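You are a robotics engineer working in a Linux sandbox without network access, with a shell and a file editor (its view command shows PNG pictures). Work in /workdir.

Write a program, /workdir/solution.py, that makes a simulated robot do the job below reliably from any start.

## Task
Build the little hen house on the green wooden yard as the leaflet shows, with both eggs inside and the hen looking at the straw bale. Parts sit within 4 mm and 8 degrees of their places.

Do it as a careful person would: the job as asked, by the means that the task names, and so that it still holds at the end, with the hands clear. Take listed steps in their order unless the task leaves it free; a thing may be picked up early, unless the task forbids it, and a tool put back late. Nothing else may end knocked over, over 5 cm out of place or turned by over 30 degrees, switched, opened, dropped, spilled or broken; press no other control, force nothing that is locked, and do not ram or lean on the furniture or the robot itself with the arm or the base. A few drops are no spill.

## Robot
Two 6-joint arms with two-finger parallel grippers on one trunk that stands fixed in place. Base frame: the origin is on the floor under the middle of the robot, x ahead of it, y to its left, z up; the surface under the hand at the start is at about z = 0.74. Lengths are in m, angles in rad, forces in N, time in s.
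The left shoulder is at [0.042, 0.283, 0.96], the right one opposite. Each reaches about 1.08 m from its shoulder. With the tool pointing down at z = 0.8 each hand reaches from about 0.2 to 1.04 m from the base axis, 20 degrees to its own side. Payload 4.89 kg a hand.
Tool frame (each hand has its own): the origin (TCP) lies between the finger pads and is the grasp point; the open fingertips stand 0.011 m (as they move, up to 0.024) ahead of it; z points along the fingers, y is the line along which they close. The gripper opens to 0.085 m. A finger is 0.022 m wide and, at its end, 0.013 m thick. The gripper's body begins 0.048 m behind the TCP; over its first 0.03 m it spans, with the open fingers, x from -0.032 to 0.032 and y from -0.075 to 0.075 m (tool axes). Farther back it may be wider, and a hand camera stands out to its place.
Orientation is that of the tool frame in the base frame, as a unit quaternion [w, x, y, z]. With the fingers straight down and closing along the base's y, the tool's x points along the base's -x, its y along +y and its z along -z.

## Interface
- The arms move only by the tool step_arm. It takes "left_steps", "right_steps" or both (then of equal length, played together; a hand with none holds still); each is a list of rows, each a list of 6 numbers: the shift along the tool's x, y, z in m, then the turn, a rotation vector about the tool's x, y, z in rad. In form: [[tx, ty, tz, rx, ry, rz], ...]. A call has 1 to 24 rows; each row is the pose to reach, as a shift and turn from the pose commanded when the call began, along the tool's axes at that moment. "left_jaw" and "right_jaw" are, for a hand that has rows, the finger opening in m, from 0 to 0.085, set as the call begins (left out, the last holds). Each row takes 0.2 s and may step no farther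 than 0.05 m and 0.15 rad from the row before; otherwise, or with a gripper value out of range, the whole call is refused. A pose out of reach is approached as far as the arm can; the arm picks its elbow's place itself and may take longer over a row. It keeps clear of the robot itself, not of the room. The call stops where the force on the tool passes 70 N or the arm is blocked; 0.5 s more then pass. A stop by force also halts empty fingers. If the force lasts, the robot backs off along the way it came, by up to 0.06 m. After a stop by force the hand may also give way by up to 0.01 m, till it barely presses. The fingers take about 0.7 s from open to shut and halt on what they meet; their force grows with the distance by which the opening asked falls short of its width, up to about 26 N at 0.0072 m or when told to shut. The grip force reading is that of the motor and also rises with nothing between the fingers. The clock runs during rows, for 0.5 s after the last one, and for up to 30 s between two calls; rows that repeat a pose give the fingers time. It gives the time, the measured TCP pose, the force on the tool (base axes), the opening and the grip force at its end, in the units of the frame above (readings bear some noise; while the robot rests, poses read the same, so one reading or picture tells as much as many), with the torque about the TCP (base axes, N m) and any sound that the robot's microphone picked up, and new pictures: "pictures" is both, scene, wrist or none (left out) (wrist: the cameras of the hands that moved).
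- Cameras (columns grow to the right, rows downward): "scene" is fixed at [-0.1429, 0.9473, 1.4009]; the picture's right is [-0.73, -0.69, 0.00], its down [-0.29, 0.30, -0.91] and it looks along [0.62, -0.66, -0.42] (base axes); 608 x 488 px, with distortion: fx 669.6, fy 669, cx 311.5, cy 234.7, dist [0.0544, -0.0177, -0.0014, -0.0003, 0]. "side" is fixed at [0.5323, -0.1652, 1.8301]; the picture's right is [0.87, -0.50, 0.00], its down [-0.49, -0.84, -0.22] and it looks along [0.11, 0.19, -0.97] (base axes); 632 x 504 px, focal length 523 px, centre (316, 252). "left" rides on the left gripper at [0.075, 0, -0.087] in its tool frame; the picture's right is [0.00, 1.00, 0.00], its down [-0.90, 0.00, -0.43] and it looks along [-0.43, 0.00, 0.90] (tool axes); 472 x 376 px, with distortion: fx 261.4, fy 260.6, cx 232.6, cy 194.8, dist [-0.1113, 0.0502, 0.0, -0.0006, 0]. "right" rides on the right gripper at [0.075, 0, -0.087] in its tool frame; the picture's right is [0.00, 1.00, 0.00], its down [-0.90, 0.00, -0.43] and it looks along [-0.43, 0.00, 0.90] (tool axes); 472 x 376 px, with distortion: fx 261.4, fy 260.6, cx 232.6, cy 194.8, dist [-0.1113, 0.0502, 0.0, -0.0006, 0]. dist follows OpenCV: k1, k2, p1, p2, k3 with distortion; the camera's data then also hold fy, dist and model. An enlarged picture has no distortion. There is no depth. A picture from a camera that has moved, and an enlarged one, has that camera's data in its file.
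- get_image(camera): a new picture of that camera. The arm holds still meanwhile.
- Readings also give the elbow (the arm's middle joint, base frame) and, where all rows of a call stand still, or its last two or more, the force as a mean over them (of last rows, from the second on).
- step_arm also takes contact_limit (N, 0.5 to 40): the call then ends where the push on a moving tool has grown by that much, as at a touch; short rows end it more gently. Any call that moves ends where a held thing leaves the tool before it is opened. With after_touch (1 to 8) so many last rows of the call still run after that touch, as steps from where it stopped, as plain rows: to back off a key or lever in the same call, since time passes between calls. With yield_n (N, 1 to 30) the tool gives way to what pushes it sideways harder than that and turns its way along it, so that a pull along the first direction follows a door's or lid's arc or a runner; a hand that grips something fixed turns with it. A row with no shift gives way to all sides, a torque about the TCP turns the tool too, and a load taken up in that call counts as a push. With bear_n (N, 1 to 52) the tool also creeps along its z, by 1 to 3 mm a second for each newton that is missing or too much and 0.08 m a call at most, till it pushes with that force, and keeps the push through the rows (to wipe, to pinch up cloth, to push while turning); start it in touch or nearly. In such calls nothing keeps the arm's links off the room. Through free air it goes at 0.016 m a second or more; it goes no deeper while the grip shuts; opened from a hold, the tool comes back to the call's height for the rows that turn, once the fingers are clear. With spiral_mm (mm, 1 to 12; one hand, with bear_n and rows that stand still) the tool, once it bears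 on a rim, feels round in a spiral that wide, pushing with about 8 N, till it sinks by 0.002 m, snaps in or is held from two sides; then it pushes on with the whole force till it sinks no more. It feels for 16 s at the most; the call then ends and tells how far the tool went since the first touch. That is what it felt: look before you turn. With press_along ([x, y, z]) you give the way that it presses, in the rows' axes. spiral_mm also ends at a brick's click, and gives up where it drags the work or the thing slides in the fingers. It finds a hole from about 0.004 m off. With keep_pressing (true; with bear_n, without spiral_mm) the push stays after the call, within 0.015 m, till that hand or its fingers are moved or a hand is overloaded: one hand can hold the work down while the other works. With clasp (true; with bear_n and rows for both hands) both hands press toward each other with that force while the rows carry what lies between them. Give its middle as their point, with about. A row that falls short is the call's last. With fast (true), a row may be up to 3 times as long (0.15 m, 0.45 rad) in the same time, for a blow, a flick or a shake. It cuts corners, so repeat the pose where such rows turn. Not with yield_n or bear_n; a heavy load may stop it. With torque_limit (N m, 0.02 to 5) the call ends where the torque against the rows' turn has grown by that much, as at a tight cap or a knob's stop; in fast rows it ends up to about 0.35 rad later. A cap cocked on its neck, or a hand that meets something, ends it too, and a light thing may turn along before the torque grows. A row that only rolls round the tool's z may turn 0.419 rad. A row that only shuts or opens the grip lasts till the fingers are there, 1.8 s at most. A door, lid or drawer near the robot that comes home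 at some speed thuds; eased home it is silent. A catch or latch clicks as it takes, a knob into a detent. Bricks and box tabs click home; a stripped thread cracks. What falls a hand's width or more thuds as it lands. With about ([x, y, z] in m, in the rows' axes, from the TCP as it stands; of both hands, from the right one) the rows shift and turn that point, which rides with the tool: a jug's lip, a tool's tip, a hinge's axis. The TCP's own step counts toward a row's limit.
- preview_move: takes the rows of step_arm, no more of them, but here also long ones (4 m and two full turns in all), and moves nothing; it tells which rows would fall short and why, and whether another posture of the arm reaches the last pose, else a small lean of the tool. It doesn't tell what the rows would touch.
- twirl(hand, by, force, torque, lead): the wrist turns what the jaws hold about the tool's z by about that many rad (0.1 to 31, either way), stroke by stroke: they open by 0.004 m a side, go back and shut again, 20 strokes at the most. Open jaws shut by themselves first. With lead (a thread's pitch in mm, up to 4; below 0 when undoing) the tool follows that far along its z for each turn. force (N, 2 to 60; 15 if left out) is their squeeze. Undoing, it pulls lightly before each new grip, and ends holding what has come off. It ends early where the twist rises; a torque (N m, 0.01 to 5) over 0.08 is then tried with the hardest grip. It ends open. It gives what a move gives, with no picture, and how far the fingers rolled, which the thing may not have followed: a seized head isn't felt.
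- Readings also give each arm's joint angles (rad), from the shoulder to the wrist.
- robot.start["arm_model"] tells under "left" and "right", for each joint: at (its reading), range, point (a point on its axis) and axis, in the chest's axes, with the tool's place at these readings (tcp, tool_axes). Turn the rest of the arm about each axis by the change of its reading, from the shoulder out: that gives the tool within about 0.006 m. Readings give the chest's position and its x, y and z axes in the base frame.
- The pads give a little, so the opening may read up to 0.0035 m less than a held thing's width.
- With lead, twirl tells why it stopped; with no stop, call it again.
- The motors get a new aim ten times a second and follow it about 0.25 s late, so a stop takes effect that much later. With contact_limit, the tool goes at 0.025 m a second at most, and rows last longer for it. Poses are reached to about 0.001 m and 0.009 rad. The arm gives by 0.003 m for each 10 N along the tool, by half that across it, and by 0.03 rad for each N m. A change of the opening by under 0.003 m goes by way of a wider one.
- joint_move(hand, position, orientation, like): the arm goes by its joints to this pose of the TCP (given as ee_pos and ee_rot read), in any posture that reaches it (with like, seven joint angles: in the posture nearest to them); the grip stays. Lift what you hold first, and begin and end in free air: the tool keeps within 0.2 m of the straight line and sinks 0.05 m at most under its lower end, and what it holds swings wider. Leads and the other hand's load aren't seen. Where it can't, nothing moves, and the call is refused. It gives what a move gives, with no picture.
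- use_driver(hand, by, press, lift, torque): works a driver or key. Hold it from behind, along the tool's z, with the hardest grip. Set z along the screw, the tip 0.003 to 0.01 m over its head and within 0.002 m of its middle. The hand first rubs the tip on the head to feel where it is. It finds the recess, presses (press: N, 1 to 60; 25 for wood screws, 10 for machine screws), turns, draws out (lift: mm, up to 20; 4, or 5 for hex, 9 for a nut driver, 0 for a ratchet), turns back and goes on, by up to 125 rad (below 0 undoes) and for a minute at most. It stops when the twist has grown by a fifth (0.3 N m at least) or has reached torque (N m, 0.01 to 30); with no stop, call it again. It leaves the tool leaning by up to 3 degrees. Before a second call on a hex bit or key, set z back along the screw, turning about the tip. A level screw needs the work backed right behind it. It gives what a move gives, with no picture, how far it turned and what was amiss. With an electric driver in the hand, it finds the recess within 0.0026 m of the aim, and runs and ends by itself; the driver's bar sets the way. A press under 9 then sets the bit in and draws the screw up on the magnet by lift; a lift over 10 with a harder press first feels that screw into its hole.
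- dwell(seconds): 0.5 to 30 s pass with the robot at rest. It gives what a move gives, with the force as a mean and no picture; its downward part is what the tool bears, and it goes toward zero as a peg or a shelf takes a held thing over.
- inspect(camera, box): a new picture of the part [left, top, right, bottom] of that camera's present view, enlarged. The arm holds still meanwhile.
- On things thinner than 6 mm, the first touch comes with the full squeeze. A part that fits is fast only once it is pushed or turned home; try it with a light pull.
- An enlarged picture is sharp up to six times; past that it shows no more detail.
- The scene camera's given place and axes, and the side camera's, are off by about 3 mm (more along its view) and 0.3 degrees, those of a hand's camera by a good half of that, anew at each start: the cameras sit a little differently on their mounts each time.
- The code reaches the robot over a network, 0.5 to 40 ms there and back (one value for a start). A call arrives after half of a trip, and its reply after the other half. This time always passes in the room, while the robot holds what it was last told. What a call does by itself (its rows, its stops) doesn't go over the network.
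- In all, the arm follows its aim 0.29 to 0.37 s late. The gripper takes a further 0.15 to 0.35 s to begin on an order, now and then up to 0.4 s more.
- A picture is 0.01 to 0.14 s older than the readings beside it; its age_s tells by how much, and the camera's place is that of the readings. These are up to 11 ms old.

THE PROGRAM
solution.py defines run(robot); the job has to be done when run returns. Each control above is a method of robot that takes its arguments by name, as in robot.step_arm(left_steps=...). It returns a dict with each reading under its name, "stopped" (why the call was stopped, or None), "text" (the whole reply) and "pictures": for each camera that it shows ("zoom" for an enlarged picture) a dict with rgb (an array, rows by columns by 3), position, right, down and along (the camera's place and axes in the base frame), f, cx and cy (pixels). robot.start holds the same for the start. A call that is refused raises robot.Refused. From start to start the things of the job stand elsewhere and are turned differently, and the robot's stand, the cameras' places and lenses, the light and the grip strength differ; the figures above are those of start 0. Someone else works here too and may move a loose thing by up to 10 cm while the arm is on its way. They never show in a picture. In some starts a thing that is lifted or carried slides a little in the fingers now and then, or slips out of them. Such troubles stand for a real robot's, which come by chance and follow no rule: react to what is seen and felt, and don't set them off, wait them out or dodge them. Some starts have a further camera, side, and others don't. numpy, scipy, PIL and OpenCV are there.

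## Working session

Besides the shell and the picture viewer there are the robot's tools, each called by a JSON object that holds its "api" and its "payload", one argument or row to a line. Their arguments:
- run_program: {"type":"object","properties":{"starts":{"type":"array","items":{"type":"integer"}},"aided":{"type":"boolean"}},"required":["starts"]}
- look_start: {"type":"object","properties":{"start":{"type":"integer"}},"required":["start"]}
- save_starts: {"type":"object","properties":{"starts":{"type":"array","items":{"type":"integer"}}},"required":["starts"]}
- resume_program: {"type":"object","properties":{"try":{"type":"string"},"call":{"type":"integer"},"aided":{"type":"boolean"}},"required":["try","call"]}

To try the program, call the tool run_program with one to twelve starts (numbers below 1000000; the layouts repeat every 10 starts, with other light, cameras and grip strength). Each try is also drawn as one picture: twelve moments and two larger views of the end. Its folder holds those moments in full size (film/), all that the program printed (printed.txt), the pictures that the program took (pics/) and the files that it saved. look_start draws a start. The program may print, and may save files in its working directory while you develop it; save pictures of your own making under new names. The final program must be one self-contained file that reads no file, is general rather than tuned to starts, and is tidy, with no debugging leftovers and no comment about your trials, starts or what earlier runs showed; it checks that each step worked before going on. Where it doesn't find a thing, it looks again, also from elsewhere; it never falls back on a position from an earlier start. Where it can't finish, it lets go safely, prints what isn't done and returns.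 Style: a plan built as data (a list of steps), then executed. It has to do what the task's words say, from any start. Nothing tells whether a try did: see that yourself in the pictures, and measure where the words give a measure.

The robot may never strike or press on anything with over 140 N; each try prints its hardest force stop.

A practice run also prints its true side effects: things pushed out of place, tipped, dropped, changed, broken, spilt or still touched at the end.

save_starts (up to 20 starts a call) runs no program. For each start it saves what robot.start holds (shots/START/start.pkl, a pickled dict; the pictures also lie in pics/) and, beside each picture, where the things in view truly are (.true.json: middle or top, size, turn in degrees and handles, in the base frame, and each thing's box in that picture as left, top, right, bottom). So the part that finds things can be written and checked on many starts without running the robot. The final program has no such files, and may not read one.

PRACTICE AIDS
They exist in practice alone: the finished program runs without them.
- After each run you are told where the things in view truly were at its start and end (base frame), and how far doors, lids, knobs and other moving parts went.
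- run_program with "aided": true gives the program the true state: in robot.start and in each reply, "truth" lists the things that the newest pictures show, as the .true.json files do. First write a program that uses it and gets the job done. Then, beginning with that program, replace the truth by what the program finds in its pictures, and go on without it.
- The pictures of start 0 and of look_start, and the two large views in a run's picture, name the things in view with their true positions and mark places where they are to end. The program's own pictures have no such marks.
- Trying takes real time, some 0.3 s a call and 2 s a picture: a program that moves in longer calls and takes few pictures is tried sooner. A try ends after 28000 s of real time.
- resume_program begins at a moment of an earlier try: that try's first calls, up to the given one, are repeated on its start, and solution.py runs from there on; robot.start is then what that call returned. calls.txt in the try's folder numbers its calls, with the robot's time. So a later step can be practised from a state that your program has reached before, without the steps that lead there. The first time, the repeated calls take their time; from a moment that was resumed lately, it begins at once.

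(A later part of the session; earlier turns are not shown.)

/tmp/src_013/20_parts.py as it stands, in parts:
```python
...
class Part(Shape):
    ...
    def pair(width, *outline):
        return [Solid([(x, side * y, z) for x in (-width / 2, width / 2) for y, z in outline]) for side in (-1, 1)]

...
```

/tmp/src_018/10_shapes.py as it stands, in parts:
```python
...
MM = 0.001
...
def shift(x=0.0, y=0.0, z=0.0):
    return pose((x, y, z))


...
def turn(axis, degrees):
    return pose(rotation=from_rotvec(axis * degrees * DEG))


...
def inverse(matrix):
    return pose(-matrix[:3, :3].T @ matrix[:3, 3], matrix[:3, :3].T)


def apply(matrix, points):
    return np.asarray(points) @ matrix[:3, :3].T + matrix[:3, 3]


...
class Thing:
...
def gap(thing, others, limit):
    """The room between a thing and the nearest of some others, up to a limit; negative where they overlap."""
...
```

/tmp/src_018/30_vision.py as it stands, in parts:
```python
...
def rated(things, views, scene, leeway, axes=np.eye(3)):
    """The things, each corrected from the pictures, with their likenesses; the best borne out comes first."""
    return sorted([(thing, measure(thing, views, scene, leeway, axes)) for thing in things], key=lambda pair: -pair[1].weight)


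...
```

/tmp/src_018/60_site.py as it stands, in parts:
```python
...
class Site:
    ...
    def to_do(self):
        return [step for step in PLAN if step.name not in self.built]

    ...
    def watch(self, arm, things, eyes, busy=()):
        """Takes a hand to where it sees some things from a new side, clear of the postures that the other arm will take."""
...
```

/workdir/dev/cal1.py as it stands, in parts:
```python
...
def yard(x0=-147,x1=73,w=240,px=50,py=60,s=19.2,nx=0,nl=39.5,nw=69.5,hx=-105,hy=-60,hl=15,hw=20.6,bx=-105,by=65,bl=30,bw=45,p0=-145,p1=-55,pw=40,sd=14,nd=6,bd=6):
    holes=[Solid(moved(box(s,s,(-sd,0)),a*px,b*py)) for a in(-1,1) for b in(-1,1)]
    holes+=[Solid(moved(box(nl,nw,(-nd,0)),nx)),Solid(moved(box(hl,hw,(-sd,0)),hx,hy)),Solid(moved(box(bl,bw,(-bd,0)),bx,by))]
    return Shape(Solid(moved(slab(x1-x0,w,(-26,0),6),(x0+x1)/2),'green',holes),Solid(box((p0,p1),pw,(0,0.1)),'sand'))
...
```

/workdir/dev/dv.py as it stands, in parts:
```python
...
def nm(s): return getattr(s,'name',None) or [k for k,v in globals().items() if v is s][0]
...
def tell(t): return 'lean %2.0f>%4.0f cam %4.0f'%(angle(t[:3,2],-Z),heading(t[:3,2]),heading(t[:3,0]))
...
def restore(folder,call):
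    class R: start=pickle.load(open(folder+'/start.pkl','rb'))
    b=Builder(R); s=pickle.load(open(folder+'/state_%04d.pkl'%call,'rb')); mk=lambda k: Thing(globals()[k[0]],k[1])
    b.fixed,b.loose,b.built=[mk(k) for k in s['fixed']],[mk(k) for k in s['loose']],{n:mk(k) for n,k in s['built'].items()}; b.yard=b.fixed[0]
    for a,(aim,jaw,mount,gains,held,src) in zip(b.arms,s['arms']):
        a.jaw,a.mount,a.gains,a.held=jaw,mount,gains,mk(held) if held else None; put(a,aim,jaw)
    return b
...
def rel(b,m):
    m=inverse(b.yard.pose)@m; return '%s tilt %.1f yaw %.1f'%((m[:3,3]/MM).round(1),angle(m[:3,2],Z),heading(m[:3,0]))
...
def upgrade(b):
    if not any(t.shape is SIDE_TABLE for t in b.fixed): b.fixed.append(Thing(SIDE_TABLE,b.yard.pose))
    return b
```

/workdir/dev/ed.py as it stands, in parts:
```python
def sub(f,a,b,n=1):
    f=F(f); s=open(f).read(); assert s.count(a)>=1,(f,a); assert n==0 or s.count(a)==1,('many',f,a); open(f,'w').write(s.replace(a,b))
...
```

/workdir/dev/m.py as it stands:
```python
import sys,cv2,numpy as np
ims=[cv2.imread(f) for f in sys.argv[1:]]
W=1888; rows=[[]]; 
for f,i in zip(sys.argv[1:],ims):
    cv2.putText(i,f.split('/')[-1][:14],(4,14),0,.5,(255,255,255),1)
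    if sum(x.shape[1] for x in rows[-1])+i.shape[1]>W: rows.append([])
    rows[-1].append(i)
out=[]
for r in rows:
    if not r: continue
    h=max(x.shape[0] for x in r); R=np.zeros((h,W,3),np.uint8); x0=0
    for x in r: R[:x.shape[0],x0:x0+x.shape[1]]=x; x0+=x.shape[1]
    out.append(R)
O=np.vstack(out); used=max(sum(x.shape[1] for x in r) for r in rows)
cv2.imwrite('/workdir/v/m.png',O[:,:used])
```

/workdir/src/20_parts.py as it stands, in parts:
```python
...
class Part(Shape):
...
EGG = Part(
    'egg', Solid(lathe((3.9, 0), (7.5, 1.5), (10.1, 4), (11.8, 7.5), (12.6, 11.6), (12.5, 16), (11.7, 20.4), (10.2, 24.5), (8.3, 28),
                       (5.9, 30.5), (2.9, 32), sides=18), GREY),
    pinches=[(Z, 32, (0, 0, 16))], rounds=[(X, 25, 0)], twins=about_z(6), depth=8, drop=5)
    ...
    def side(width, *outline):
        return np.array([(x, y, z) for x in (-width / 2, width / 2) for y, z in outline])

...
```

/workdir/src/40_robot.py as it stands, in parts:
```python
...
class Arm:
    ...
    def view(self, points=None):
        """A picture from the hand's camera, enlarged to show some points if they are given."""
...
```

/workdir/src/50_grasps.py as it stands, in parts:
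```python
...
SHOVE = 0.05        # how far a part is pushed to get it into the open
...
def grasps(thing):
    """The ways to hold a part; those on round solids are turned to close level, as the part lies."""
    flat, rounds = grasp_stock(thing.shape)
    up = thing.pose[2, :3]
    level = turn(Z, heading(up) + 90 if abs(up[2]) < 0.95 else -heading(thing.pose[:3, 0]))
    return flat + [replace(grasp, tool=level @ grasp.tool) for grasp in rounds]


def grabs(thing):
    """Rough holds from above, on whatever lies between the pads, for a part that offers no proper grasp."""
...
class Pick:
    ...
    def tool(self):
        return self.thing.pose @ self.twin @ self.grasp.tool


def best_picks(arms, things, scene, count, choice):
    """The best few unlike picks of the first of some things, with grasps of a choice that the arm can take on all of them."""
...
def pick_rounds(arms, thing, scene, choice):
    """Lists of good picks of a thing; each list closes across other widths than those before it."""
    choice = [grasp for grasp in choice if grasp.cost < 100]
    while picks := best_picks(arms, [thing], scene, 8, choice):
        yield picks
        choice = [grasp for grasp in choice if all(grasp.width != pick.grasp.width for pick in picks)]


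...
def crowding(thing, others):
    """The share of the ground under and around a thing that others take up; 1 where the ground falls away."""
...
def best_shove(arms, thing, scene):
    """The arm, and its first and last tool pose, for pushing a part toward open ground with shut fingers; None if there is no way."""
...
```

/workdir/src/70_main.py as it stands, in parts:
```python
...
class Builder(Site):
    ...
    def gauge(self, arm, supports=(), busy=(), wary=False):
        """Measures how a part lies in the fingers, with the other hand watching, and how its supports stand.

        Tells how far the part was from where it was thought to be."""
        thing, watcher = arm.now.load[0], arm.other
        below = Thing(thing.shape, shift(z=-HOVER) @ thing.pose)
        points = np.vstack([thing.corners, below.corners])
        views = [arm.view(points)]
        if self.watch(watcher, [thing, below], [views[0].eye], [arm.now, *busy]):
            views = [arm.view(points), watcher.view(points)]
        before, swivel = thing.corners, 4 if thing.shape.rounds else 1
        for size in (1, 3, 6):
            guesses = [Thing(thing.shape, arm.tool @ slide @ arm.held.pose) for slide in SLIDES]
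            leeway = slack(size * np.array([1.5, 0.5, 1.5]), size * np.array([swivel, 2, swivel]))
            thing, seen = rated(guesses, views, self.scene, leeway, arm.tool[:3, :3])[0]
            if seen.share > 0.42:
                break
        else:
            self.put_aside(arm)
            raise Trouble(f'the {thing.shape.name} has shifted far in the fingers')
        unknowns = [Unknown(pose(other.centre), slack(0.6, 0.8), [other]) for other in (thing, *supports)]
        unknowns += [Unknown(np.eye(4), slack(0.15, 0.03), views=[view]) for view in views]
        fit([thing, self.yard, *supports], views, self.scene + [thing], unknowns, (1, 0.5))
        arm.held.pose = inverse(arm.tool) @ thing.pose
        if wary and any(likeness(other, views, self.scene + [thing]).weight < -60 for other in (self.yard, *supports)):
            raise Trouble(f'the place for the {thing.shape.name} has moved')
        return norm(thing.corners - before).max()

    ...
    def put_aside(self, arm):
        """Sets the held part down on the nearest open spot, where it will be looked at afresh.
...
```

```bash
cd /workdir && cat src/20_parts.py; cat dev/dv.py dev/t16.py dev/e6.py dev/e8.py dev/lg2.sh
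```

```text
# ---------------------------------------------------------------- the kit, in mm

class Part(Shape):
    """A kind of part.

    pinches: where fingers can close on it, each as (direction, width, point midway between the pads);
    rounds: the same for its solids that are round about z, each as (direction, width, the solid's index);
    twins: the poses that lay the part onto itself; depth: how far it sinks into its place;
    drop: how far short of that it may be let go, where the fingers can't follow."""

    def __init__(self, name, *solids, twins, depth, drop=0, pinches=(), rounds=()):
        super().__init__(*solids)
        self.name, self.twins, self.pinches, self.rounds = name, twins, pinches, rounds
        self.depth, self.drop = depth * MM, drop * MM


def about_z(count):
    return [turn(Z, 360 * k / count) for k in range(count)]


def either_way_up(height):
    return about_z(2) + [shift_mm(z=height) @ turn(axis, 180) for axis in (X, Y)]


def wall(name, length, *features, holes=()):
    return Part(name, Solid(box(length, 4, (0, 79)), PINK, holes), *features, depth=81,
                pinches=[(Y, 4, (0, 0, 0)), (Z, 79, (0, 0, 39.5))], twins=about_z(2) if features else either_way_up(79))


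def disc(radius, height, thickness, colour):
    return Solid(sheet(ring(radius) + (0, height), thickness), colour)


CORNERS = list(itertools.product((-1, 1), repeat=2))
BOARD_TOP, TABLE_TOP = -25.5, -33.5

YARD = Shape(
    Solid(moved(slab(220, 240, (BOARD_TOP, 0), 6), -35), GREEN,
          [Solid(moved(box(18.7, 18.7, (-17, 0)), 50 * x, 60 * y)) for x, y in CORNERS]
          + [Solid(box(39, 69, (-6, 0))), Solid(moved(box(15, 20.9, (-12, 0)), -105, -60)),
             Solid(moved(box(29.2, 45.2, (-8, 0)), -105, 65))]),
    Solid(box((-143, -55), 40, (0, 0.1)), WOOD))
BRACKETS = Shape(*[Solid(moved(box(a, b, (BOARD_TOP, -15.5)), x * (119 - a / 2) - 35, y * (129 - b / 2)), WOOD)
                   for x, y in CORNERS for a, b in ((38, 8), (8, 38))])
GROUND = Shape(Solid(box((-165, 175), 840, (TABLE_TOP, BOARD_TOP))), Solid(box((-198, 500), 1030, (-62, TABLE_TOP))))
SIDE_TABLE = Shape(Solid(box((-198, 500), (-1000, -515), (-62, TABLE_TOP)), GREY))
TABLES = (GROUND, SIDE_TABLE)
POST_RACK, WALL_RACK, TRAY = (Shape(Solid(box(*size, (0, 17)), GREY)) for size in ((285, 42), (160, 260), (128, 148)))
PATCH = Shape(Solid(box(240, 240, (0, 20))))
LEAFLET = Shape(Solid(sheet([(0, 0), (150, 260), (160, 260), (160, -8), (5, -8)], 420), GREY))

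NEST = Part(
    'nest', Solid(slab(38, 68, (0, 20), 2), ORANGE, [Solid(moved(lathe((12.3, 20), (12.3, 12)), 0, y)) for y in (-16, 16)]),
    pinches=[(X, 38, (0, 0, 0)), (Y, 68, (0, 0, 0)), (Z, 20, (0, 0, 10))], twins=about_z(2), depth=6)
EGG = Part(
    'egg', Solid(lathe((3.9, 0), (7.5, 1.5), (10.1, 4), (11.8, 7.5), (12.6, 11.6), (12.5, 16), (11.7, 20.4), (10.2, 24.5), (8.3, 28),
                       (5.9, 30.5), (2.9, 32), sides=18), GREY),
    pinches=[(Z, 32, (0, 0, 16))], rounds=[(X, 25, 0)], twins=about_z(6), depth=8, drop=5)
POST = Part(
    'post', Solid(box(18, 18, (0, 17)), GREY), Solid(box(8.2, 8.2, (17, 98)), GREY),
    *[Solid(moved(box(6.5, 6.5, (17, 98)), 5.75 * x, 5.75 * y), GREY) for x, y in CORNERS],
    Solid(lathe((2.9, 98), (2.9, 104), (1.7, 107), sides=12), WOOD),
    pinches=[(X, 18, (0, 0, 0))], twins=about_z(4), depth=17)
PLAIN_WALL = wall('plain wall', 110)
WINDOW_WALL = wall('window wall', 90, disc(16, 52.5, 4.2, GREY), disc(12, 52.5, 4.4, ANY))
DOOR_WALL = wall('doorway wall', 110, Solid(box(56, 4, (0, 62)), GREY, [Solid(box(48, 4, (0, 58)))]),
                 holes=[Solid(box(56, 4, (0, 62)))])
FRAME = Part(
    'ceiling frame',
    Solid(box(124, 144, (0, 10)), WOOD,
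          [Solid(box(68, 88, (0, 10)))] + [Solid(moved(box(4.6, 61.3, (0, 10)), x)) for x in (-50, 50)]
          + [Solid(moved(lathe((3.7, 0), (3.7, 10), sides=12), 50 * x, 60 * y)) for x, y in CORNERS]),
    pinches=[(X, 28, (48, 0, 0)), (Y, 28, (0, 58, 0)), (Z, 10, (0, 0, 5))], twins=either_way_up(10), depth=9)
GABLE = Part(
    'gable', Solid(sheet([(-74, 0), (74, 0), (0, 50)], 4), YELLOW), Solid(box(60, 4, (-9, 0)), YELLOW), disc(8, 20, 4.2, GREY),
    pinches=[(Y, 4, (0, 0, 0)), (Z, 59, (0, 0, 20.5))], twins=about_z(2), depth=9)
ROOF = Part(
    'roof',
    *[Solid([(x, side * y, z) for x in (-72, 72) for y, z in ((0, 0), (86, -58), (88, -55), (0, 4.4))], BLUE) for side in (-1, 1)],
    Solid(box(144, 16, (-1, 24.5)), GREY, [Solid(lathe((3.4, 11.5), (3.4, 24.5), sides=12))]),
    Solid([(x, y, z) for x in (-46, 46) for y, z in ((0, 0), (20.7, -14), (-20.7, -14))], WOOD),
    pinches=[(Y, 16, (0, 0, 0)), (unit(np.array([0, 58, 86])), 3.6, (0, 0, 2.2))], twins=about_z(2), depth=14)
BALE = Part(
    'straw bale', Solid(cushion(28, 44, 30, 2.1), YELLOW),
    pinches=[(X, 28, (0, 0, 0)), (Y, 44, (0, 0, 0)), (Z, 30, (0, 0, 15))], twins=either_way_up(30), depth=8)
HEN = Part(
    'hen', Solid(sheet(ring(22.4, 16.4, 24) + (0, 32.2), 13.2), ORANGE), Solid(box(19, 13.6, (0.3, 18)), ORANGE),
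    Solid(sheet([(-22.5, 33.8), (-29.7, 53.2), (-29, 55.6), (-20.3, 56.5), (-10.4, 41.5)], 13), ORANGE),
    Solid(sheet([(5.8, 44), (7.7, 56.6), (10.4, 61.5), (14.8, 63.2), (19.6, 61.7), (23.2, 58.5), (23, 54), (21, 38)], 13), ORANGE),
    Solid(sheet([(8.3, 61), (8.3, 65.8), (10.6, 68.2), (22.2, 68.2), (24.4, 65.8), (24.4, 61)], 4.2), ORANGE),
    Solid(sheet([(23, 53), (23, 58), (31.4, 54.7)], 5), YELLOW),
    pinches=[(Y, 14, (0, 0, 0)), (X, 45, (0, 0, 0))], twins=about_z(1), depth=12)
VANE = Part(
    'weather vane', Solid(lathe(*[(9 * np.cos(a), 9 * np.sin(a)) for a in np.linspace(-51, 80, 8) * DEG], sides=16), YELLOW),
    Solid(lathe((3, -7), (3, -16.5), (1.8, -19), sides=12), WOOD), Solid(lathe((2, 8), (2, 23), sides=12), YELLOW),
    Solid(box((-18, 14), 3, (21, 25)), YELLOW), Solid(sheet([(14, 16), (14, 30), (26, 23)], 3), YELLOW),
    Solid(sheet([(-26, 16), (-26, 30), (-17.5, 25), (-17.5, 21)], 3), YELLOW),
    pinches=[(Y, 3, (0, 0, 0))], rounds=[(X, 6, 1)] + [(turn(Y, tilt)[:3, 0], 18, 0) for tilt in (0, -20, 20)],
    twins=about_z(1), depth=12)

# What each holder's slots can take, and how it stands there.
SEATS = {
    POST_RACK: {POST: [shift_mm(x, 0, 4) for x in (-112.5, -37.5, 37.5, 112.5)]},
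    WALL_RACK: {GABLE: [shift_mm(0, y, 17.5) for y in range(-110, 111, 44)],
                **{part: [shift_mm(0, y, 3.5) @ turn(X, lean) for y in range(-110, 111, 44) for lean in (-3, 3)]
                   for part in (DOOR_WALL, WINDOW_WALL, PLAIN_WALL)}},
    TRAY: {EGG: [shift_mm(36 * x, 46 * y, 12) for x, y in CORNERS],
           HEN: [shift_mm(36 * x, 34 * y, 5) @ turn(Z, way) for x, y in CORNERS for way in (-90, 90)],
           VANE: [shift_mm(36 * x, 34 * y, 24) @ turn(Z, way) for x, y in CORNERS for way in (0, 90, 180, 270)]}}


def tip_depth(opening):
    """How far ahead of the TCP the fingertips stand."""
    return np.sqrt(0.0575 ** 2 - (opening / 2 - 0.0057) ** 2) - 0.033


@functools.lru_cache(maxsize=None)
def gripper(opening, padding):
    """The hand in its tool frame, for an opening in whole mm. All that lies behind the fingers is thickened by a padding."""
    pad, tip = opening / 2, tip_depth(opening * MM) / MM

    def padded(points, across):
        return np.vstack([moved(points, *corner) for corner in box(2 * padding, across, 2 * padding)])

    def side(width, *outline):
        return np.array([(x, y, z) for x in (-width / 2, width / 2) for y, z in outline])

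    finger = side(22, (pad, tip), (pad + 7.5, tip), (pad + 13.5, tip - 6), (pad + 13.5, tip - 40), (pad, tip - 40))
    links = [side(30, (pad + 1, tip - 40), (pad + 15, tip - 38), (pad + 33, tip - 47), (pad + 33, tip - 57), (pad + 3, tip - 57)),
             side(39, (pad + 2.5, tip - 46), (pad + 16, tip - 46), (21, -84), (7, -84)),
             side(26, (62, -35), (76, -35), (71, -95), (40, -92), (40, -78))]
    body = [box(60, 46, (-102, -48)) + box(64, 84, (-102, -78)), lathe((39, -102), (39, -170), sides=12),
            box((-57, -30), 36, (-124, -84)),
            box((62, 99), 36, (-118, -91)) + box((75, 90), 36, (-91, -84)) + box((35, 40), 12, (-128, -116))]
    halves = [finger] + [padded(link, (0, padding)) for link in links]
    return Shape(*[Solid(half * (1, sign, 1)) for half in halves for sign in (-1, 1)],
                 *[Solid(padded(points, 2 * padding)) for points in body])


def hand_at(tool, opening, padding=0):
    return Thing(gripper(int(np.clip(round(opening / MM), 0, 85)), padding), tool)
import pickle,glob,sys,time,os
for _f in sorted(glob.glob('/workdir/src/*.py')): exec(compile(open(_f).read(),_f,'exec'))
np.set_printoptions(precision=2,suppress=True,linewidth=200)
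def camera_pose(p): return squared(pose(p['position'], np.c_[p['right'], p['down'], p['along']]))
def quat2R(q): return Rotation.from_quat([q[1],q[2],q[3],q[0]]).as_matrix()
def overlay(view,things,scene=(),scale=1,count=2500):
    im=cv2.resize((np.clip(view.rgb,0,1)*255).astype(np.uint8),None,fx=scale,fy=scale,interpolation=cv2.INTER_CUBIC)
    for t in things:
        pts=outline(t,view,list(scene)+list(things),count)[0]
        for p in ((view.project(pts)+0.5)*scale-0.5): cv2.circle(im,tuple(np.round(p*8).astype(int)),6,(255,0,0) if t.shape.colour not in(ORANGE,PINK) else (0,255,255),-1,cv2.LINE_AA,3)
    return im
def sheet_png(ims,out='/workdir/v/m.png',cols=4):
    w=max(i.shape[1] for i in ims);h=max(i.shape[0] for i in ims);cols=min(cols,len(ims))
    W=np.zeros((h*((len(ims)+cols-1)//cols),w*cols,3),np.uint8)
    for k,i in enumerate(ims): W[k//cols*h:k//cols*h+i.shape[0],k%cols*w:k%cols*w+i.shape[1]]=i
    cv2.imwrite(out,W[...,::-1])
MOUNTS={'left':MOUNT.copy(),'right':MOUNT.copy()}
def tool_of(p,h): return pose(p['reply'][h+'_ee_pos'],quat2R(p['reply'][h+'_ee_rot']))
def load(f,h=None):
    p=pickle.load(open(f if f.endswith('pkl') else f+'.pkl','rb')); h=h or p['side']; hands=[]
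    if h+'_ee_pos' in p['reply']:
        tool=pose(p['reply'][h+'_ee_pos'],camera_pose(p)[:3,:3]@MOUNT[:3,:3].T)
        hands=[hand_at(tool_of(p,s),p['reply'][s+'_width']) for s in('left','right')]
    else: tool=camera_pose(p)@inverse(shift(0,0,-0.0015*(h=='right'))@MOUNT)
    v=View(p,tool@MOUNTS[h],h,hands); v.p=p; v.tool=tool; return v
def rectify(v,frame,xr,zr,s=0.1,grid=10):
    X_,Z_=np.meshgrid(np.arange(*xr,s),np.arange(zr[1],zr[0],-s))
    px=v.project(apply(frame,np.dstack([X_,0*X_,Z_])*MM))
    im=(np.clip(v.sample(v.rgb,px),0,1)*255).astype(np.uint8)
    for x in range(int(np.ceil(xr[0]/grid))*grid,xr[1],grid):
        u=int((x-xr[0])/s); im[::3,u]=(0,255,255); cv2.putText(im,str(x),(u+2,10),0,.4,(0,0,255))
    for z in range(int(np.ceil((zr[0]+1)/grid))*grid,zr[1],grid):
        u=int((zr[1]-z)/s); im[u,::3]=(0,255,255); cv2.putText(im,str(z),(0,u-2),0,.4,(0,0,255))
    return im
def dataset(n):
    """views of a survey run, with calibrated mounts"""
    D=glob.glob(f'/workdir/runs/01[01]_start{n}')[0]+'/'
    truth=pickle.load(open(D+'truth.pkl','rb')); truth=truth['things'] if isinstance(truth,dict) else truth
    H,m=pickle.load(open(D+'cal.pkl','rb')); MOUNTS.update(m)
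    names=[os.path.basename(f)[:-4] for f in sorted(glob.glob(D+'*.pkl')) if 'truth' not in f and 'cal.' not in f]
    return H,{k:load(D+k) for k in names},truth
NAMES={'grooved post':(POST,0),'plain wall':(PLAIN_WALL,0),'window wall':(WINDOW_WALL,0),'doorway wall':(DOOR_WALL,0),'ceiling frame':(FRAME,90),'roof gable':(GABLE,0),'hen house roof':(ROOF,90),'nesting block':(NEST,90),'wooden egg':(EGG,0)}
def truth_things(H,tr):
    out=[Thing(YARD,H),Thing(TRAY,H@shift(-.081,-.336,-.0255)),Thing(WALL_RACK,H@shift(.083,-.280,-.0255)),Thing(POST_RACK,H@shift(-.0025,.177,-.0255)),
         Thing(HEN,H@shift(-.117,-.370,-.0215)@turn(Z,-90))]
    for t in tr:
        if t['name'] in NAMES: s,y=NAMES[t['name']]; out.append(Thing(s,shift(*t['centre'])@turn(Z,t['yaw']+y)@shift(*-s.centre)))
    return out
def nm(s): return getattr(s,'name',None) or [k for k,v in globals().items() if v is s][0]
def scene_of(n):
    H,l=pickle.load(open('/workdir/dev/scenes.pkl','rb'))[n]
    return H,[Thing(globals()[k],p) for k,p in l]
def fake_body():
    class R: start=pickle.load(open('/workdir/shots/0/start.pkl','rb'))
    return Body(R)
def tell(t): return 'lean %2.0f>%4.0f cam %4.0f'%(angle(t[:3,2],-Z),heading(t[:3,2]),heading(t[:3,0]))
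def load_ov(f):
    d=pickle.load(open(f,'rb')); vs=[]
    for v in d['views']:
        o=View.__new__(View); o.rgb=cv2.imdecode(v['png'],1).astype(np.float32)/255; o.pose=v['pose']; o.f=v['f']; o.middle=v['middle']; o.camera=v['camera']
        o.size=np.array(o.rgb.shape[1::-1]); o.hands=[hand_at(p,w*MM) for w,p in v['hands']]; vs.append(o)
    mk=lambda l:[Thing(globals()[k],p) for k,p in l if k]
    return mk(d['things']),mk(d['scene']),vs
def restore(folder,call):
    class R: start=pickle.load(open(folder+'/start.pkl','rb'))
    b=Builder(R); s=pickle.load(open(folder+'/state_%04d.pkl'%call,'rb')); mk=lambda k: Thing(globals()[k[0]],k[1])
    b.fixed,b.loose,b.built=[mk(k) for k in s['fixed']],[mk(k) for k in s['loose']],{n:mk(k) for n,k in s['built'].items()}; b.yard=b.fixed[0]
    for a,(aim,jaw,mount,gains,held,src) in zip(b.arms,s['arms']):
        a.jaw,a.mount,a.gains,a.held=jaw,mount,gains,mk(held) if held else None; put(a,aim,jaw)
    return b
def put(a,tool,w):
    r=a.body.reply=dict(a.body.reply); a.aim=tool; r[a.side+'_ee_pos']=tool[:3,3]; r[a.side+'_ee_rot']=np.roll(Rotation.from_matrix(tool[:3,:3]).as_quat(),1); r[a.side+'_width']=w
def rel(b,m):
    m=inverse(b.yard.pose)@m; return '%s tilt %.1f yaw %.1f'%((m[:3,3]/MM).round(1),angle(m[:3,2],Z),heading(m[:3,0]))
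def pic_view(run,name,b,side):
    import json
    d=json.load(open(f'/workdir/runs/{run}/pics/{name}.json')); d['rgb']=cv2.imread(f'/workdir/runs/{run}/pics/{name}.png')[...,::-1].copy()
    a=b.arms[side=='right']; tool=camera_pose(d)@inverse(shift(0,0,-0.0015*(side=='right'))@MOUNT)
    return View(d,tool@a.mount,side,[hand_at(tool,OPEN)],a.gains)
def upgrade(b):
    if not any(t.shape is SIDE_TABLE for t in b.fixed): b.fixed.append(Thing(SIDE_TABLE,b.yard.pose))
    return b
exec(open('/workdir/dev/dv.py').read())
cv2.setNumThreads(1)
b=upgrade(restore('/workdir/runs/'+sys.argv[1],int(sys.argv[2]))); step=b.to_do[0] if len(sys.argv)<5 else STEPS[sys.argv[4]]; what=sys.argv[3]
place=Thing(step.part,b.place(step)); high=Thing(step.part,shift(z=step.part.drop)@place.pose)
def show(p,t=None): return '%s cost %.0f(%.0f) w %.0f tip %s z %s y %s %s'%(p.arm.side[0],p.cost,p.grasp.cost,p.grasp.width/MM,(apply(p.grasp.tool,(0,0,tip_depth(p.grasp.width)))/MM).round(),p.grasp.tool[:3,2].round(2),p.grasp.tool[:3,1].round(2),tell(p.tool))
for thing in [t for t in b.loose if t.shape is step.part]:
    print(step.name,rel(b,thing.pose)); t0=time.process_time()
    for k,tag,things,n,h in (('d','direct',[thing,place],1,grasps),('h','high',[thing,high],3,grasps),('p','pick',[thing],8,grasps),('g','grab',[thing],8,grabs),('l','place',[place],8,grasps)):
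        if k not in what: continue
        ps=best_picks(b.arms,things,b.scene,n,h(things[0]))
        for p in ps: print(' ',tag,show(p))
        if k in 'pg' and 'r' in what:
            r=relay(ps,place,b.meeting_spots(),b.scene); print('  relay',r and [show(p) for p in r])
        print('  cpu',time.process_time()-t0)
_START = int(os.getcwd().split('start')[-1]); _RNG = np.random.default_rng(_START); _LIMIT[:] = 5200, 6600
_SETS = [['left egg', 'back gable', 'hen'], ['right egg', 'front gable', 'hen'], ['left egg', 'back wall', 'front gable'],
         ['right egg', 'back right post', 'front gable'], ['right egg', 'right wall', 'back gable']]
_TODROP = set(globals().get('DROPS') or _SETS[_START % 5]); _ARMED = [None]; _STEP = [None]
_b2 = Builder.build
def _b3(self, step):
    _STEP[0] = step
    if self.troubles[step] >= 6:
        _log('DEV SKIP', step.name); print('DEV SKIP', step.name)
        self.built[step.name] = Thing(step.part, self.place(step)); self.unseen.add(step.name)
        for a in self.arms:
            if a.held: self.put_aside(a)
        return
    return _b2(self, step)
Builder.build = _b3
_g2 = Builder.grip
def _g3(self, pick, *a):
    _g2(self, pick, *a)
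    if _STEP[0].name in _TODROP: _TODROP.remove(_STEP[0].name); _ARMED[0] = [pick.arm.aim[2, 3] + _RNG.uniform(0.04, 0.1), int(_RNG.integers(5, 11))]
Builder.grip = _g3
_f2 = Arm.follow
def _f3(self, poses, jaw=None, rest=0, **o):
    if _ARMED[0] and self.held:
        for i, p in enumerate(poses):
            _ARMED[0][1] -= not o
            if p[2, 3] > _ARMED[0][0] or _ARMED[0][1] < 0:
                _ARMED[0] = None
                if i: _f2(self, poses[:i], **o)
                _log('DEV DROP', self.held.shape.name, _rel(self.tool @ self.held.pose)); print('DEV DROP', self.held.shape.name)
                _f2(self, poses[i:i + 4], jaw=self.width + 0.008); _f2(self, [self.aim], jaw=0, rest=1)
                self.body.reply['stopped'] = 'the held thing left the tool'
                return True
    return _f2(self, poses, jaw, rest, **o)
Arm.follow = _f3
def _load_state(b, f):
    s = pickle.load(open(f, 'rb')); mk = lambda k: Thing(globals()[k[0]], k[1])
    b.fixed, b.loose, b.built = [mk(k) for k in s['fixed']], [mk(k) for k in s['loose']], {n: mk(k) for n, k in s['built'].items()}; b.yard = b.fixed[0]
    if not any(t.shape is SIDE_TABLE for t in b.fixed): b.fixed.append(Thing(SIDE_TABLE, b.yard.pose))
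    for a, (aim, jaw, mount, gains, held, src) in zip(b.arms, s['arms']): a.mount, a.gains = mount, gains
    b.recover = lambda: delattr(b, 'recover')
_wrap(Builder, 'push', lambda s, t, a, f, l: '%s %s dir %.0f' % (a.side, _rel(f @ shift(z=tip_depth(0))), heading((l - f)[:3, 3])))
def EXPERIMENT(b):
    import glob
    _load_state(b, sorted(glob.glob('/workdir/runs/01[78]_start%d/state_*' % _START))[0])
    _LIMIT[:] = 1900, 2400
    if _START % 10 in (3, 4):
        vane = STEPS['weather vane']; PLAN[:] = [STEPS['roof'], vane]; _TODROP.clear()
        b.built['roof'] = Thing(ROOF, b.yard.pose @ STEPS['roof'].place); b.unseen.add('roof'); b.freeings[vane] = 1
        def insert(arm, tool): _log('DEV READY'); print('DEV READY'); raise _Abort()
        b.insert = insert
    else:
        PLAN[3:] = []; _TODROP.clear(); _TODROP.update(['left egg', 'right egg'])
    b.work()
#!/bin/bash
# terse log: dev/lg2.sh run from n
grep -v "^.\{10\} *like\|  fit \[\|follow_yard\|find_lost\| recover\| review\|reach [lr]" runs/$1/log.txt | awk '/ review /{r=1} {print}' | sed "s/{'contact_limit': \([0-9]*\)}/cl\1/; s/  */ /g; s/ov\///; s/F \[[^]]*\] //; s/moved \[[^]]*\] \[[^]]*\] //; s/'//g" | awk -v p="$2" -v n="${3:-60}" '$0~p&&!s{s=1} s&&c++<n' | cut -c1-${W:-170}
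```

```bash
cd /workdir && for f in runs/01[3-9]_*/log.txt runs/020_*/log.txt; do grep -B8 "TROUBLE.*shifted far" $f | grep "rated" | tail -n 9 | sed "s#^#$(basename $(dirname $f)) #" | cut -c1-190; done; grep -h "shifted far" runs/*/printed.txt | sort | uniq -c
```

```text
018_start83 2957/ 825    rated [('weat', 22, 0.4), ('weat', 9, 0.37), ('weat', -38, 0.25), ('weat', -49, 0.23), ('weat', -82, 0.12)] [-98.8   0.3 250.2] tilt 49.4 yaw -135.4 ov/218_r_weather
018_start83 2957/ 827    rated [('weat', 30, 0.42), ('weat', 27, 0.41), ('weat', 19, 0.39), ('weat', 15, 0.38), ('weat', 14, 0.38)] [-98.8   0.3 250.2] tilt 49.3 yaw -135.4 ov/219_r_weather_
018_start83 2957/ 828    rated [('weat', 28, 0.41), ('weat', 26, 0.41), ('weat', 23, 0.4), ('weat', 21, 0.4), ('weat', -33, 0.26)] [-98.8   0.3 250.2] tilt 49.3 yaw -135.3 ov/220_r_weather_v
018_start85  706/ 238   rated [('egg', 8, 0.39), ('egg', 5, 0.37), ('egg', 4, 0.36), ('egg', 2, 0.35), ('egg', -26, 0.14)] [  0.3 -15.7  33.7] tilt 0.9 yaw -1.6 ov/046_r_egg
018_start85  706/ 239   rated [('egg', 4, 0.36), ('egg', 4, 0.36), ('egg', 3, 0.35), ('egg', 2, 0.35), ('egg', 0, 0.33)] [  0.4 -15.3  33.8] tilt 2.3 yaw -8.1 ov/047_r_egg
018_start85  706/ 240   rated [('egg', 5, 0.37), ('egg', 4, 0.36), ('egg', 3, 0.35), ('egg', 1, 0.34), ('egg', -2, 0.31)] [  0.8 -15.1  34. ] tilt 4.1 yaw -11.4 ov/048_r_egg
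020_start74  264/ 114   rated [('weat', -18, 0.14), ('weat', -20, 0.14), ('weat', -22, 0.11), ('weat', -30, 0.1), ('weat', -35, 0.07)] [  0.5  -0.7 201.1] tilt 0.3 yaw -90.4 ov/012_r_weather
020_start74  264/ 115   rated [('weat', -16, 0.15), ('weat', -19, 0.15), ('weat', -20, 0.15), ('weat', -22, 0.14), ('weat', -24, 0.14)] [  0.5  -0.4 203.3] tilt 0.3 yaw -90.4 ov/013_r_weathe
020_start74  264/ 116   rated [('weat', -14, 0.16), ('weat', -18, 0.16), ('weat', -18, 0.16), ('weat', -22, 0.14), ('weat', -22, 0.15)] [  0.5  -0.3 203.5] tilt 0.2 yaw -90.4 ov/014_r_weathe
020_start84  262/ 113   rated [('weat', 7, 0.34), ('weat', 2, 0.31), ('weat', -56, 0.13), ('weat', -74, 0.1), ('weat', -81, 0.09)] [  0.2  -1.4 204.1] tilt 0.5 yaw -90.2 ov/010_r_weather_van
020_start84  262/ 115   rated [('weat', 19, 0.38), ('weat', 11, 0.35), ('weat', 11, 0.35), ('weat', 8, 0.34), ('weat', 5, 0.33)] [  0.2  -1.3 204. ] tilt 0.5 yaw -90.4 ov/011_r_weather_vane
020_start84  262/ 116   rated [('weat', 21, 0.38), ('weat', 19, 0.38), ('weat', 17, 0.37), ('weat', 12, 0.35), ('weat', 3, 0.32)] [  0.3  -1.2 204. ] tilt 0.6 yaw -90.4 ov/012_r_weather_vane
      1 right egg: the egg has shifted far in the fingers
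      3 weather vane: the weather vane has shifted far in the fingers
```

```bash
cd /workdir && for f in runs/01[3-9]_*/log.txt runs/020_*/log.txt; do awk -v r=$(basename $(dirname $f)) '/ gauge $/{n=0; s=""} /rated/{n++; match($0,/\[\([^)]*\)/); s=s" "substr($0,RSTART+1,RLENGTH-1); o=$NF} /gauge ->/{if(n>1)print r,"OK",$NF,s,o} /TROUBLE.*shifted far/{if(s!="")print r,"FAR",s,o; s=""}' $f; done
```

```text
018_start83 FAR  ('weat', 22, 0.4) ('weat', 30, 0.42) ('weat', 28, 0.41) ov/220_r_weather_vane
018_start85 FAR  ('egg', 8, 0.39) ('egg', 4, 0.36) ('egg', 5, 0.37) ov/048_r_egg
020_start74 FAR  ('weat', -18, 0.14) ('weat', -16, 0.15) ('weat', -14, 0.16) ov/014_r_weather_vane
020_start84 FAR  ('weat', 7, 0.34) ('weat', 19, 0.38) ('weat', 21, 0.38) ov/012_r_weather_vane
```

```bash
cd /workdir && cp -r src /tmp/src_020 && cat dev/ed.py && cat > /tmp/e.py <<'EOF'
exec(open('/workdir/dev/ed.py').read())
sub('70', '''        views = [arm.view(points)]
        if self.watch(watcher, [thing, below], [views[0].eye], [arm.now, *busy]):
            views = [arm.view(points), watcher.view(points)]
        before, swivel = thing.corners, 4 if thing.shape.rounds else 1
''', '''        self.watch(watcher, [thing, below], [(arm.tool @ arm.mount)[:3, 3]], [arm.now, *busy])
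        views = [arm.view(points), watcher.view(points)]
        before, swivel, found = thing.corners, 4 if thing.shape.rounds else 1, []
''')
sub('70', '''            thing, seen = rated(guesses, views, self.scene, leeway, arm.tool[:3, :3])[0]
            if seen.share > 0.42:
                break
        else:
            self.put_aside(arm)
''', '''            found += rated(guesses, views, self.scene, leeway, arm.tool[:3, :3])
            thing, seen = max(found, key=lambda pair: pair[1].weight)
            if seen.share > 0.42:
                break
        if seen.share < 0.28:
            self.put_aside(arm)
''')
EOF
python3 /tmp/e.py && ls runs/020_start77/*.pkl && W=170 dev/lg2.sh 020_start77 "DEV DROP" 90
```

```text
def sub(f,a,b,n=1):
    f=F(f); s=open(f).read(); assert s.count(a)>=1,(f,a); assert n==0 or s.count(a)==1,('many',f,a); open(f,'w').write(s.replace(a,b))
def F(f):
    import glob
    return f if '/' in f else glob.glob(f'/workdir/src/{f}*')[0]
def redef(f,name,new):
    """replace a def/class (any indent) by name"""
    import re
    f=F(f); L=open(f).read().split('\n')
    i=next(k for k,l in enumerate(L) if re.match(r'\s*(def|class) %s\b'%name,l)); ind=len(L[i])-len(L[i].lstrip())
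    j=i+1
    while j<len(L) and (not L[j].strip() or len(L[j])-len(L[j].lstrip())>ind): j+=1
    while not L[j-1].strip(): j-=1
    L[i:j]=new.strip('\n').split('\n') if new.strip() else []
    open(f,'w').write('\n'.join(L))
runs/020_start77/start.pkl
runs/020_start77/state_0000.pkl
runs/020_start77/state_0042.pkl
runs/020_start77/state_0086.pkl
runs/020_start77/state_0117.pkl
runs/020_start77/state_0164.pkl
runs/020_start77/state_0179.pkl
runs/020_start77/state_0194.pkl
runs/020_start77/state_0209.pkl
runs/020_start77/state_0224.pkl
 102/ 17 DEV DROP egg [ -44.1 -289.8 63.3] tilt 0.6 yaw 0.4
 105/ 17 TROUBLE the egg slipped out of the fingers
 148/ 25 find egg
 148/ 31 rated [(egg, 83, 0.55), (egg, 81, 0.55), (egg, 65, 0.5), (egg, 65, 0.5), (egg, 64, 0.5)] [-150.8 -157.2 -12.6] tilt 91.4 yaw -58.8 007_r_egg
 148/ 31 rated [(egg, 2, 0.32), (egg, -4, 0.18)] [ -45. -289.9 -16.3] tilt 1.0 yaw 0.1 008_r_egg
 174/ 39 rated [(egg, 53, 0.55), (egg, 49, 0.54), (egg, 47, 0.53), (egg, 0, 0.34), (egg, -8, 0.3)] [-150.9 -156.6 -11.7] tilt 97.2 yaw -71.8 009_r_egg
 174/ 40 rated [(egg, 51, 0.55), (egg, 50, 0.55), (egg, 4, 0.36), (egg, 3, 0.35), (egg, 3, 0.35)] [-151.1 -156.6 -12. ] tilt 96.3 yaw -44.7 010_r_egg
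 174/ 40 find -> True
 198/ 43 measure nest share 0.70 w 481 [-0.7 -0.2 -6. ] tilt 0.2 yaw 0.0 011_nest
 198/ 43 build ======== left egg call 86
 198/ 47 pick_up right cost 103(47) w 25 tip [ 0. -0. 11.] lean 1>-148 cam -90
 207/ 47 measure egg share 0.81 w 28 [-116.9 -290. -14.9] tilt 0.6 yaw -0.2 012_egg
 216/ 47 move r cl20 tip [-117.3 -289.5 13.4] tilt 1.0 yaw -0.0 w 24.6 
 216/ 47 pick_up -> width 24.6
 225/ 47 move r cl15 tip [-1.8 16. 32.7] tilt 0.3 yaw -0.0 w 24.6 
 225/ 47 gauge 
 230/ 49 rated [(egg, 28, 0.57), (egg, 27, 0.57), (egg, 27, 0.56), (egg, 2, 0.38), (egg, -14, 0.22)] [-2.1 15.5 31.7] tilt 1.4 yaw -0.1 013_r_egg
 230/ 50 gauge -> 1.3
 230/ 50 insert lean 1>-16 cam -90
 234/ 50 move r cl3 tip [ 0.7 14.1 17. ] tilt 0.3 yaw -0.1 w 24.6 
 245/ 50 move r cl3 tip [-0.5 14.9 11.1] tilt 0.3 yaw -0.1 w 24.6 
 246/ 50 move r cl6 tip [-0.4 14.9 9.3] tilt 0.3 yaw -0.1 w 24.6 
 247/ 50 move r cl6 tip [-0.1 15. 5.7] tilt 0.3 yaw -0.1 w 24.6 
 247/ 50 insert -> True
 251/ 50 measure egg share 0.61 w 30 [-0.4 14.8 5.8] tilt 0.7 yaw 0.5 015_egg
 251/ 50 build ======== right egg call 117
 251/ 84 pick_up right cost 75(42) w 32 tip [-3. -5. 16.] lean 8>-141 cam 112
 296/ 85 measure egg share 0.49 w 16 [-150.3 -156.3 -11.2] tilt 97.3 yaw -139.1 016_egg
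 308/ 85 move r cl20 tip [-150.2 -156.7 17. ] tilt 97.4 yaw -138.9 w 32.3 
 308/ 85 pick_up -> width 32.3
 308/ 85 hand_over 
 317/ 93 DEV DROP egg [-150.9 -156. 35.5] tilt 97.5 yaw -138.6
 320/ 93 TROUBLE the egg slipped out of the fingers
 320/ 93 TROUBLE the egg slipped out of the fingers
 363/ 101 find egg
 363/ 107 rated [(egg, 146, 0.78), (egg, 141, 0.79), (egg, 137, 0.77), (egg, 83, 0.59), (egg, -40, 0.17)] [ -84.5 -138.9 -12.3] tilt 94.5 yaw -126.9 018_r_egg
 363/ 108 rated [(egg, -42, 0.02), (egg, -115, 0.0)] [-153.2 -155.9 111. ] tilt 97.5 yaw -138.3 019_r_egg
 384/ 115 rated [(egg, 67, 0.67), (egg, 65, 0.66), (egg, 40, 0.53), (egg, 38, 0.52), (egg, 35, 0.5)] [ -85.3 -138.8 -11.6] tilt 98.7 yaw -101.6 020_r_egg
 384/ 116 rated [(egg, 64, 0.64), (egg, 63, 0.66), (egg, 62, 0.64), (egg, 38, 0.52)] [ -85.3 -139.1 -11.4] tilt 98.8 yaw 87.7 021_r_egg
 384/ 116 find -> True
 419/ 120 measure egg share 0.63 w 47 [ 0.1 15. 5.9] tilt 0.0 yaw -0.5 022_egg
 419/ 121 measure nest share 0.74 w 410 [-0.1 -0.1 -6.3] tilt 0.3 yaw -0.0 023_nest
 419/ 121 build ======== right egg call 164
 419/ 196 TROUBLE no hand can get at the egg
 484/ 203 measure egg share 0.75 w 71 [-0.5 14.8 6.1] tilt 0.5 yaw -0.9 025_egg
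 484/ 203 measure nest share 0.71 w 383 [-0.5 -0.4 -6.1] tilt 0.2 yaw 0.0 026_nest
 484/ 203 build ======== right egg call 179
 484/ 277 TROUBLE no hand can get at the egg
 551/ 284 measure egg share 0.69 w 56 [-0.5 15.1 5.9] tilt 1.1 yaw -0.9 028_egg
 551/ 285 measure nest share 0.78 w 450 [-0.4 -0.2 -6.3] tilt 0.2 yaw 0.1 029_nest
 551/ 285 build ======== right egg call 194
 551/ 357 TROUBLE no hand can get at the egg
 617/ 363 measure egg share 0.68 w 56 [-0.2 14.9 6. ] tilt 0.9 yaw -1.2 031_egg
 617/ 364 measure nest share 0.77 w 454 [-0.2 -0.5 -6.2] tilt 0.2 yaw -0.0 032_nest
 617/ 364 build ======== right egg call 209
 617/ 437 TROUBLE no hand can get at the egg
 684/ 444 measure egg share 0.71 w 67 [-0.1 14.8 6.1] tilt 0.1 yaw -1.8 034_egg
 684/ 445 measure nest share 0.69 w 353 [-0.2 -0.3 -6.2] tilt 0.3 yaw 0.1 035_nest
 684/ 445 build ======== right egg call 224
 684/ 525 TROUBLE no hand can get at the egg
 750/ 531 measure egg share 0.69 w 61 [-0.1 14.7 6.1] tilt 0.4 yaw -1.7 037_egg
 750/ 532 measure nest share 0.78 w 442 [-0.1 -0.4 -6.1] tilt 0.3 yaw -0.0 038_nest
 750/ 532 DEV SKIP right egg
 771/ 535 measure egg share 0.75 w 68 [-0.2 15. 5.9] tilt 0.8 yaw -1.7 039_egg
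 771/ 535 measure nest share 0.68 w 253 [-0.1 -0.2 -6.3] tilt 0.3 yaw 0.0 040_nest
 771/ 535 finish 
 776/ 535 END nest [-0.17 -0.18 -0.27] 0.3
 776/ 535 END left egg [-0.01 -1.13 -0.07] 1.9
 776/ 535 END right egg [-0.22 -0.31 -0.15] 0.0
 776/ 535 yard [824.76 -75.27 773.79] real 1428 calls 248 MB 156
```

```bash
cd /workdir && python3 dev/m.py runs/020_start77/ov/021_r_egg.jpg && cat > dev/t24.py <<'EOF'
exec(open('/workdir/dev/dv.py').read())
cv2.setNumThreads(1)
b=upgrade(restore('/workdir/runs/020_start77',164)); step=b.to_do[0]
thing=[t for t in b.loose if t.shape is EGG][0]
print(rel(b,thing.pose), (inverse(b.yard.pose)@thing.pose)[:3,2], apply(inverse(b.yard.pose),thing.centre)/MM)
others=[t for t in b.scene if t is not thing]
for o in others:
    g=gap(thing,[o],0.03)
    if g<0.03: print(nm(o.shape),g/MM)
t0=time.process_time()
for rnd in pick_rounds(b.arms,thing,b.scene,grasps(thing)):
    print([(p.arm.side[0],round(p.cost),round(p.grasp.width/MM),tell(p.tool)) for p in rnd], time.process_time()-t0)
G=grabs(thing); print(len(G), time.process_time()-t0)
print([(p.arm.side[0],round(p.cost),round(p.grasp.width/MM),tell(p.tool)) for p in best_picks(b.arms,[thing],b.scene,4,G)], time.process_time()-t0)
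print('crowd',crowding(thing,others))
for yaw in range(0,360,30):
    ahead=apply(turn(Z,yaw),X)
    track=[Thing(thing.shape, shift(*ahead * distance + 2 * MM * Z) @ thing.pose) for distance in np.linspace(0, SHOVE, 6)[1:]]
    print(yaw,'%.2f'%crowding(track[-1],others),[round(gap(t,others,MM)/MM,1) for t in track])
print(best_shove(b.arms,thing,b.scene))
EOF
python3 dev/t24.py
```

```text
[ -85.3 -138.8  -11.6] tilt 98.7 yaw -151.2 [-0.94  0.32 -0.15] [-100.33 -133.74  -13.97]
YARD 1.27043555651854
BRACKETS 0.40538058855857373
GROUND -0.6647480426152375
straw bale 1.4142649915259413
3014 8.547329777
[] 16.134380597
crowd 0.4
0 0.38 [np.float64(-1.5), np.float64(-4.4), np.float64(-6.6), np.float64(-7.5), np.float64(-2.2)]
30 0.68 [np.float64(-3.7), np.float64(-8.8), np.float64(-12.7), np.float64(-12.7), np.float64(-12.7)]
60 0.95 [np.float64(-7.4), np.float64(-12.7), np.float64(-12.7), np.float64(-12.7), np.float64(-12.7)]
90 1.00 [np.float64(-8.7), np.float64(-12.7), np.float64(-12.7), np.float64(-12.7), np.float64(-12.7)]
120 0.87 [np.float64(-7.4), np.float64(-12.7), np.float64(-12.7), np.float64(-12.7), np.float64(-12.7)]
150 0.52 [np.float64(-3.7), np.float64(-8.7), np.float64(-12.7), np.float64(-12.1), np.float64(-12.5)]
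180 0.20 [np.float64(-6.2), np.float64(-6.5), np.float64(-6.4), np.float64(-6.4), np.float64(-6.4)]
210 0.05 [np.float64(-1.7), 1.0, 1.0, 1.0, 1.0]
240 0.02 [np.float64(-5.3), np.float64(-6.1), np.float64(0.2), 1.0, 1.0]
270 0.15 [np.float64(-7.5), np.float64(-12.0), np.float64(-13.0), np.float64(-8.3), np.float64(-3.3)]
300 0.35 [np.float64(-8.3), np.float64(-12.7), np.float64(-12.5), np.float64(-13.3), np.float64(-9.5)]
330 0.25 [np.float64(-5.9), np.float64(-13.2), np.float64(-13.3), np.float64(-13.5), np.float64(-13.5)]
None
```

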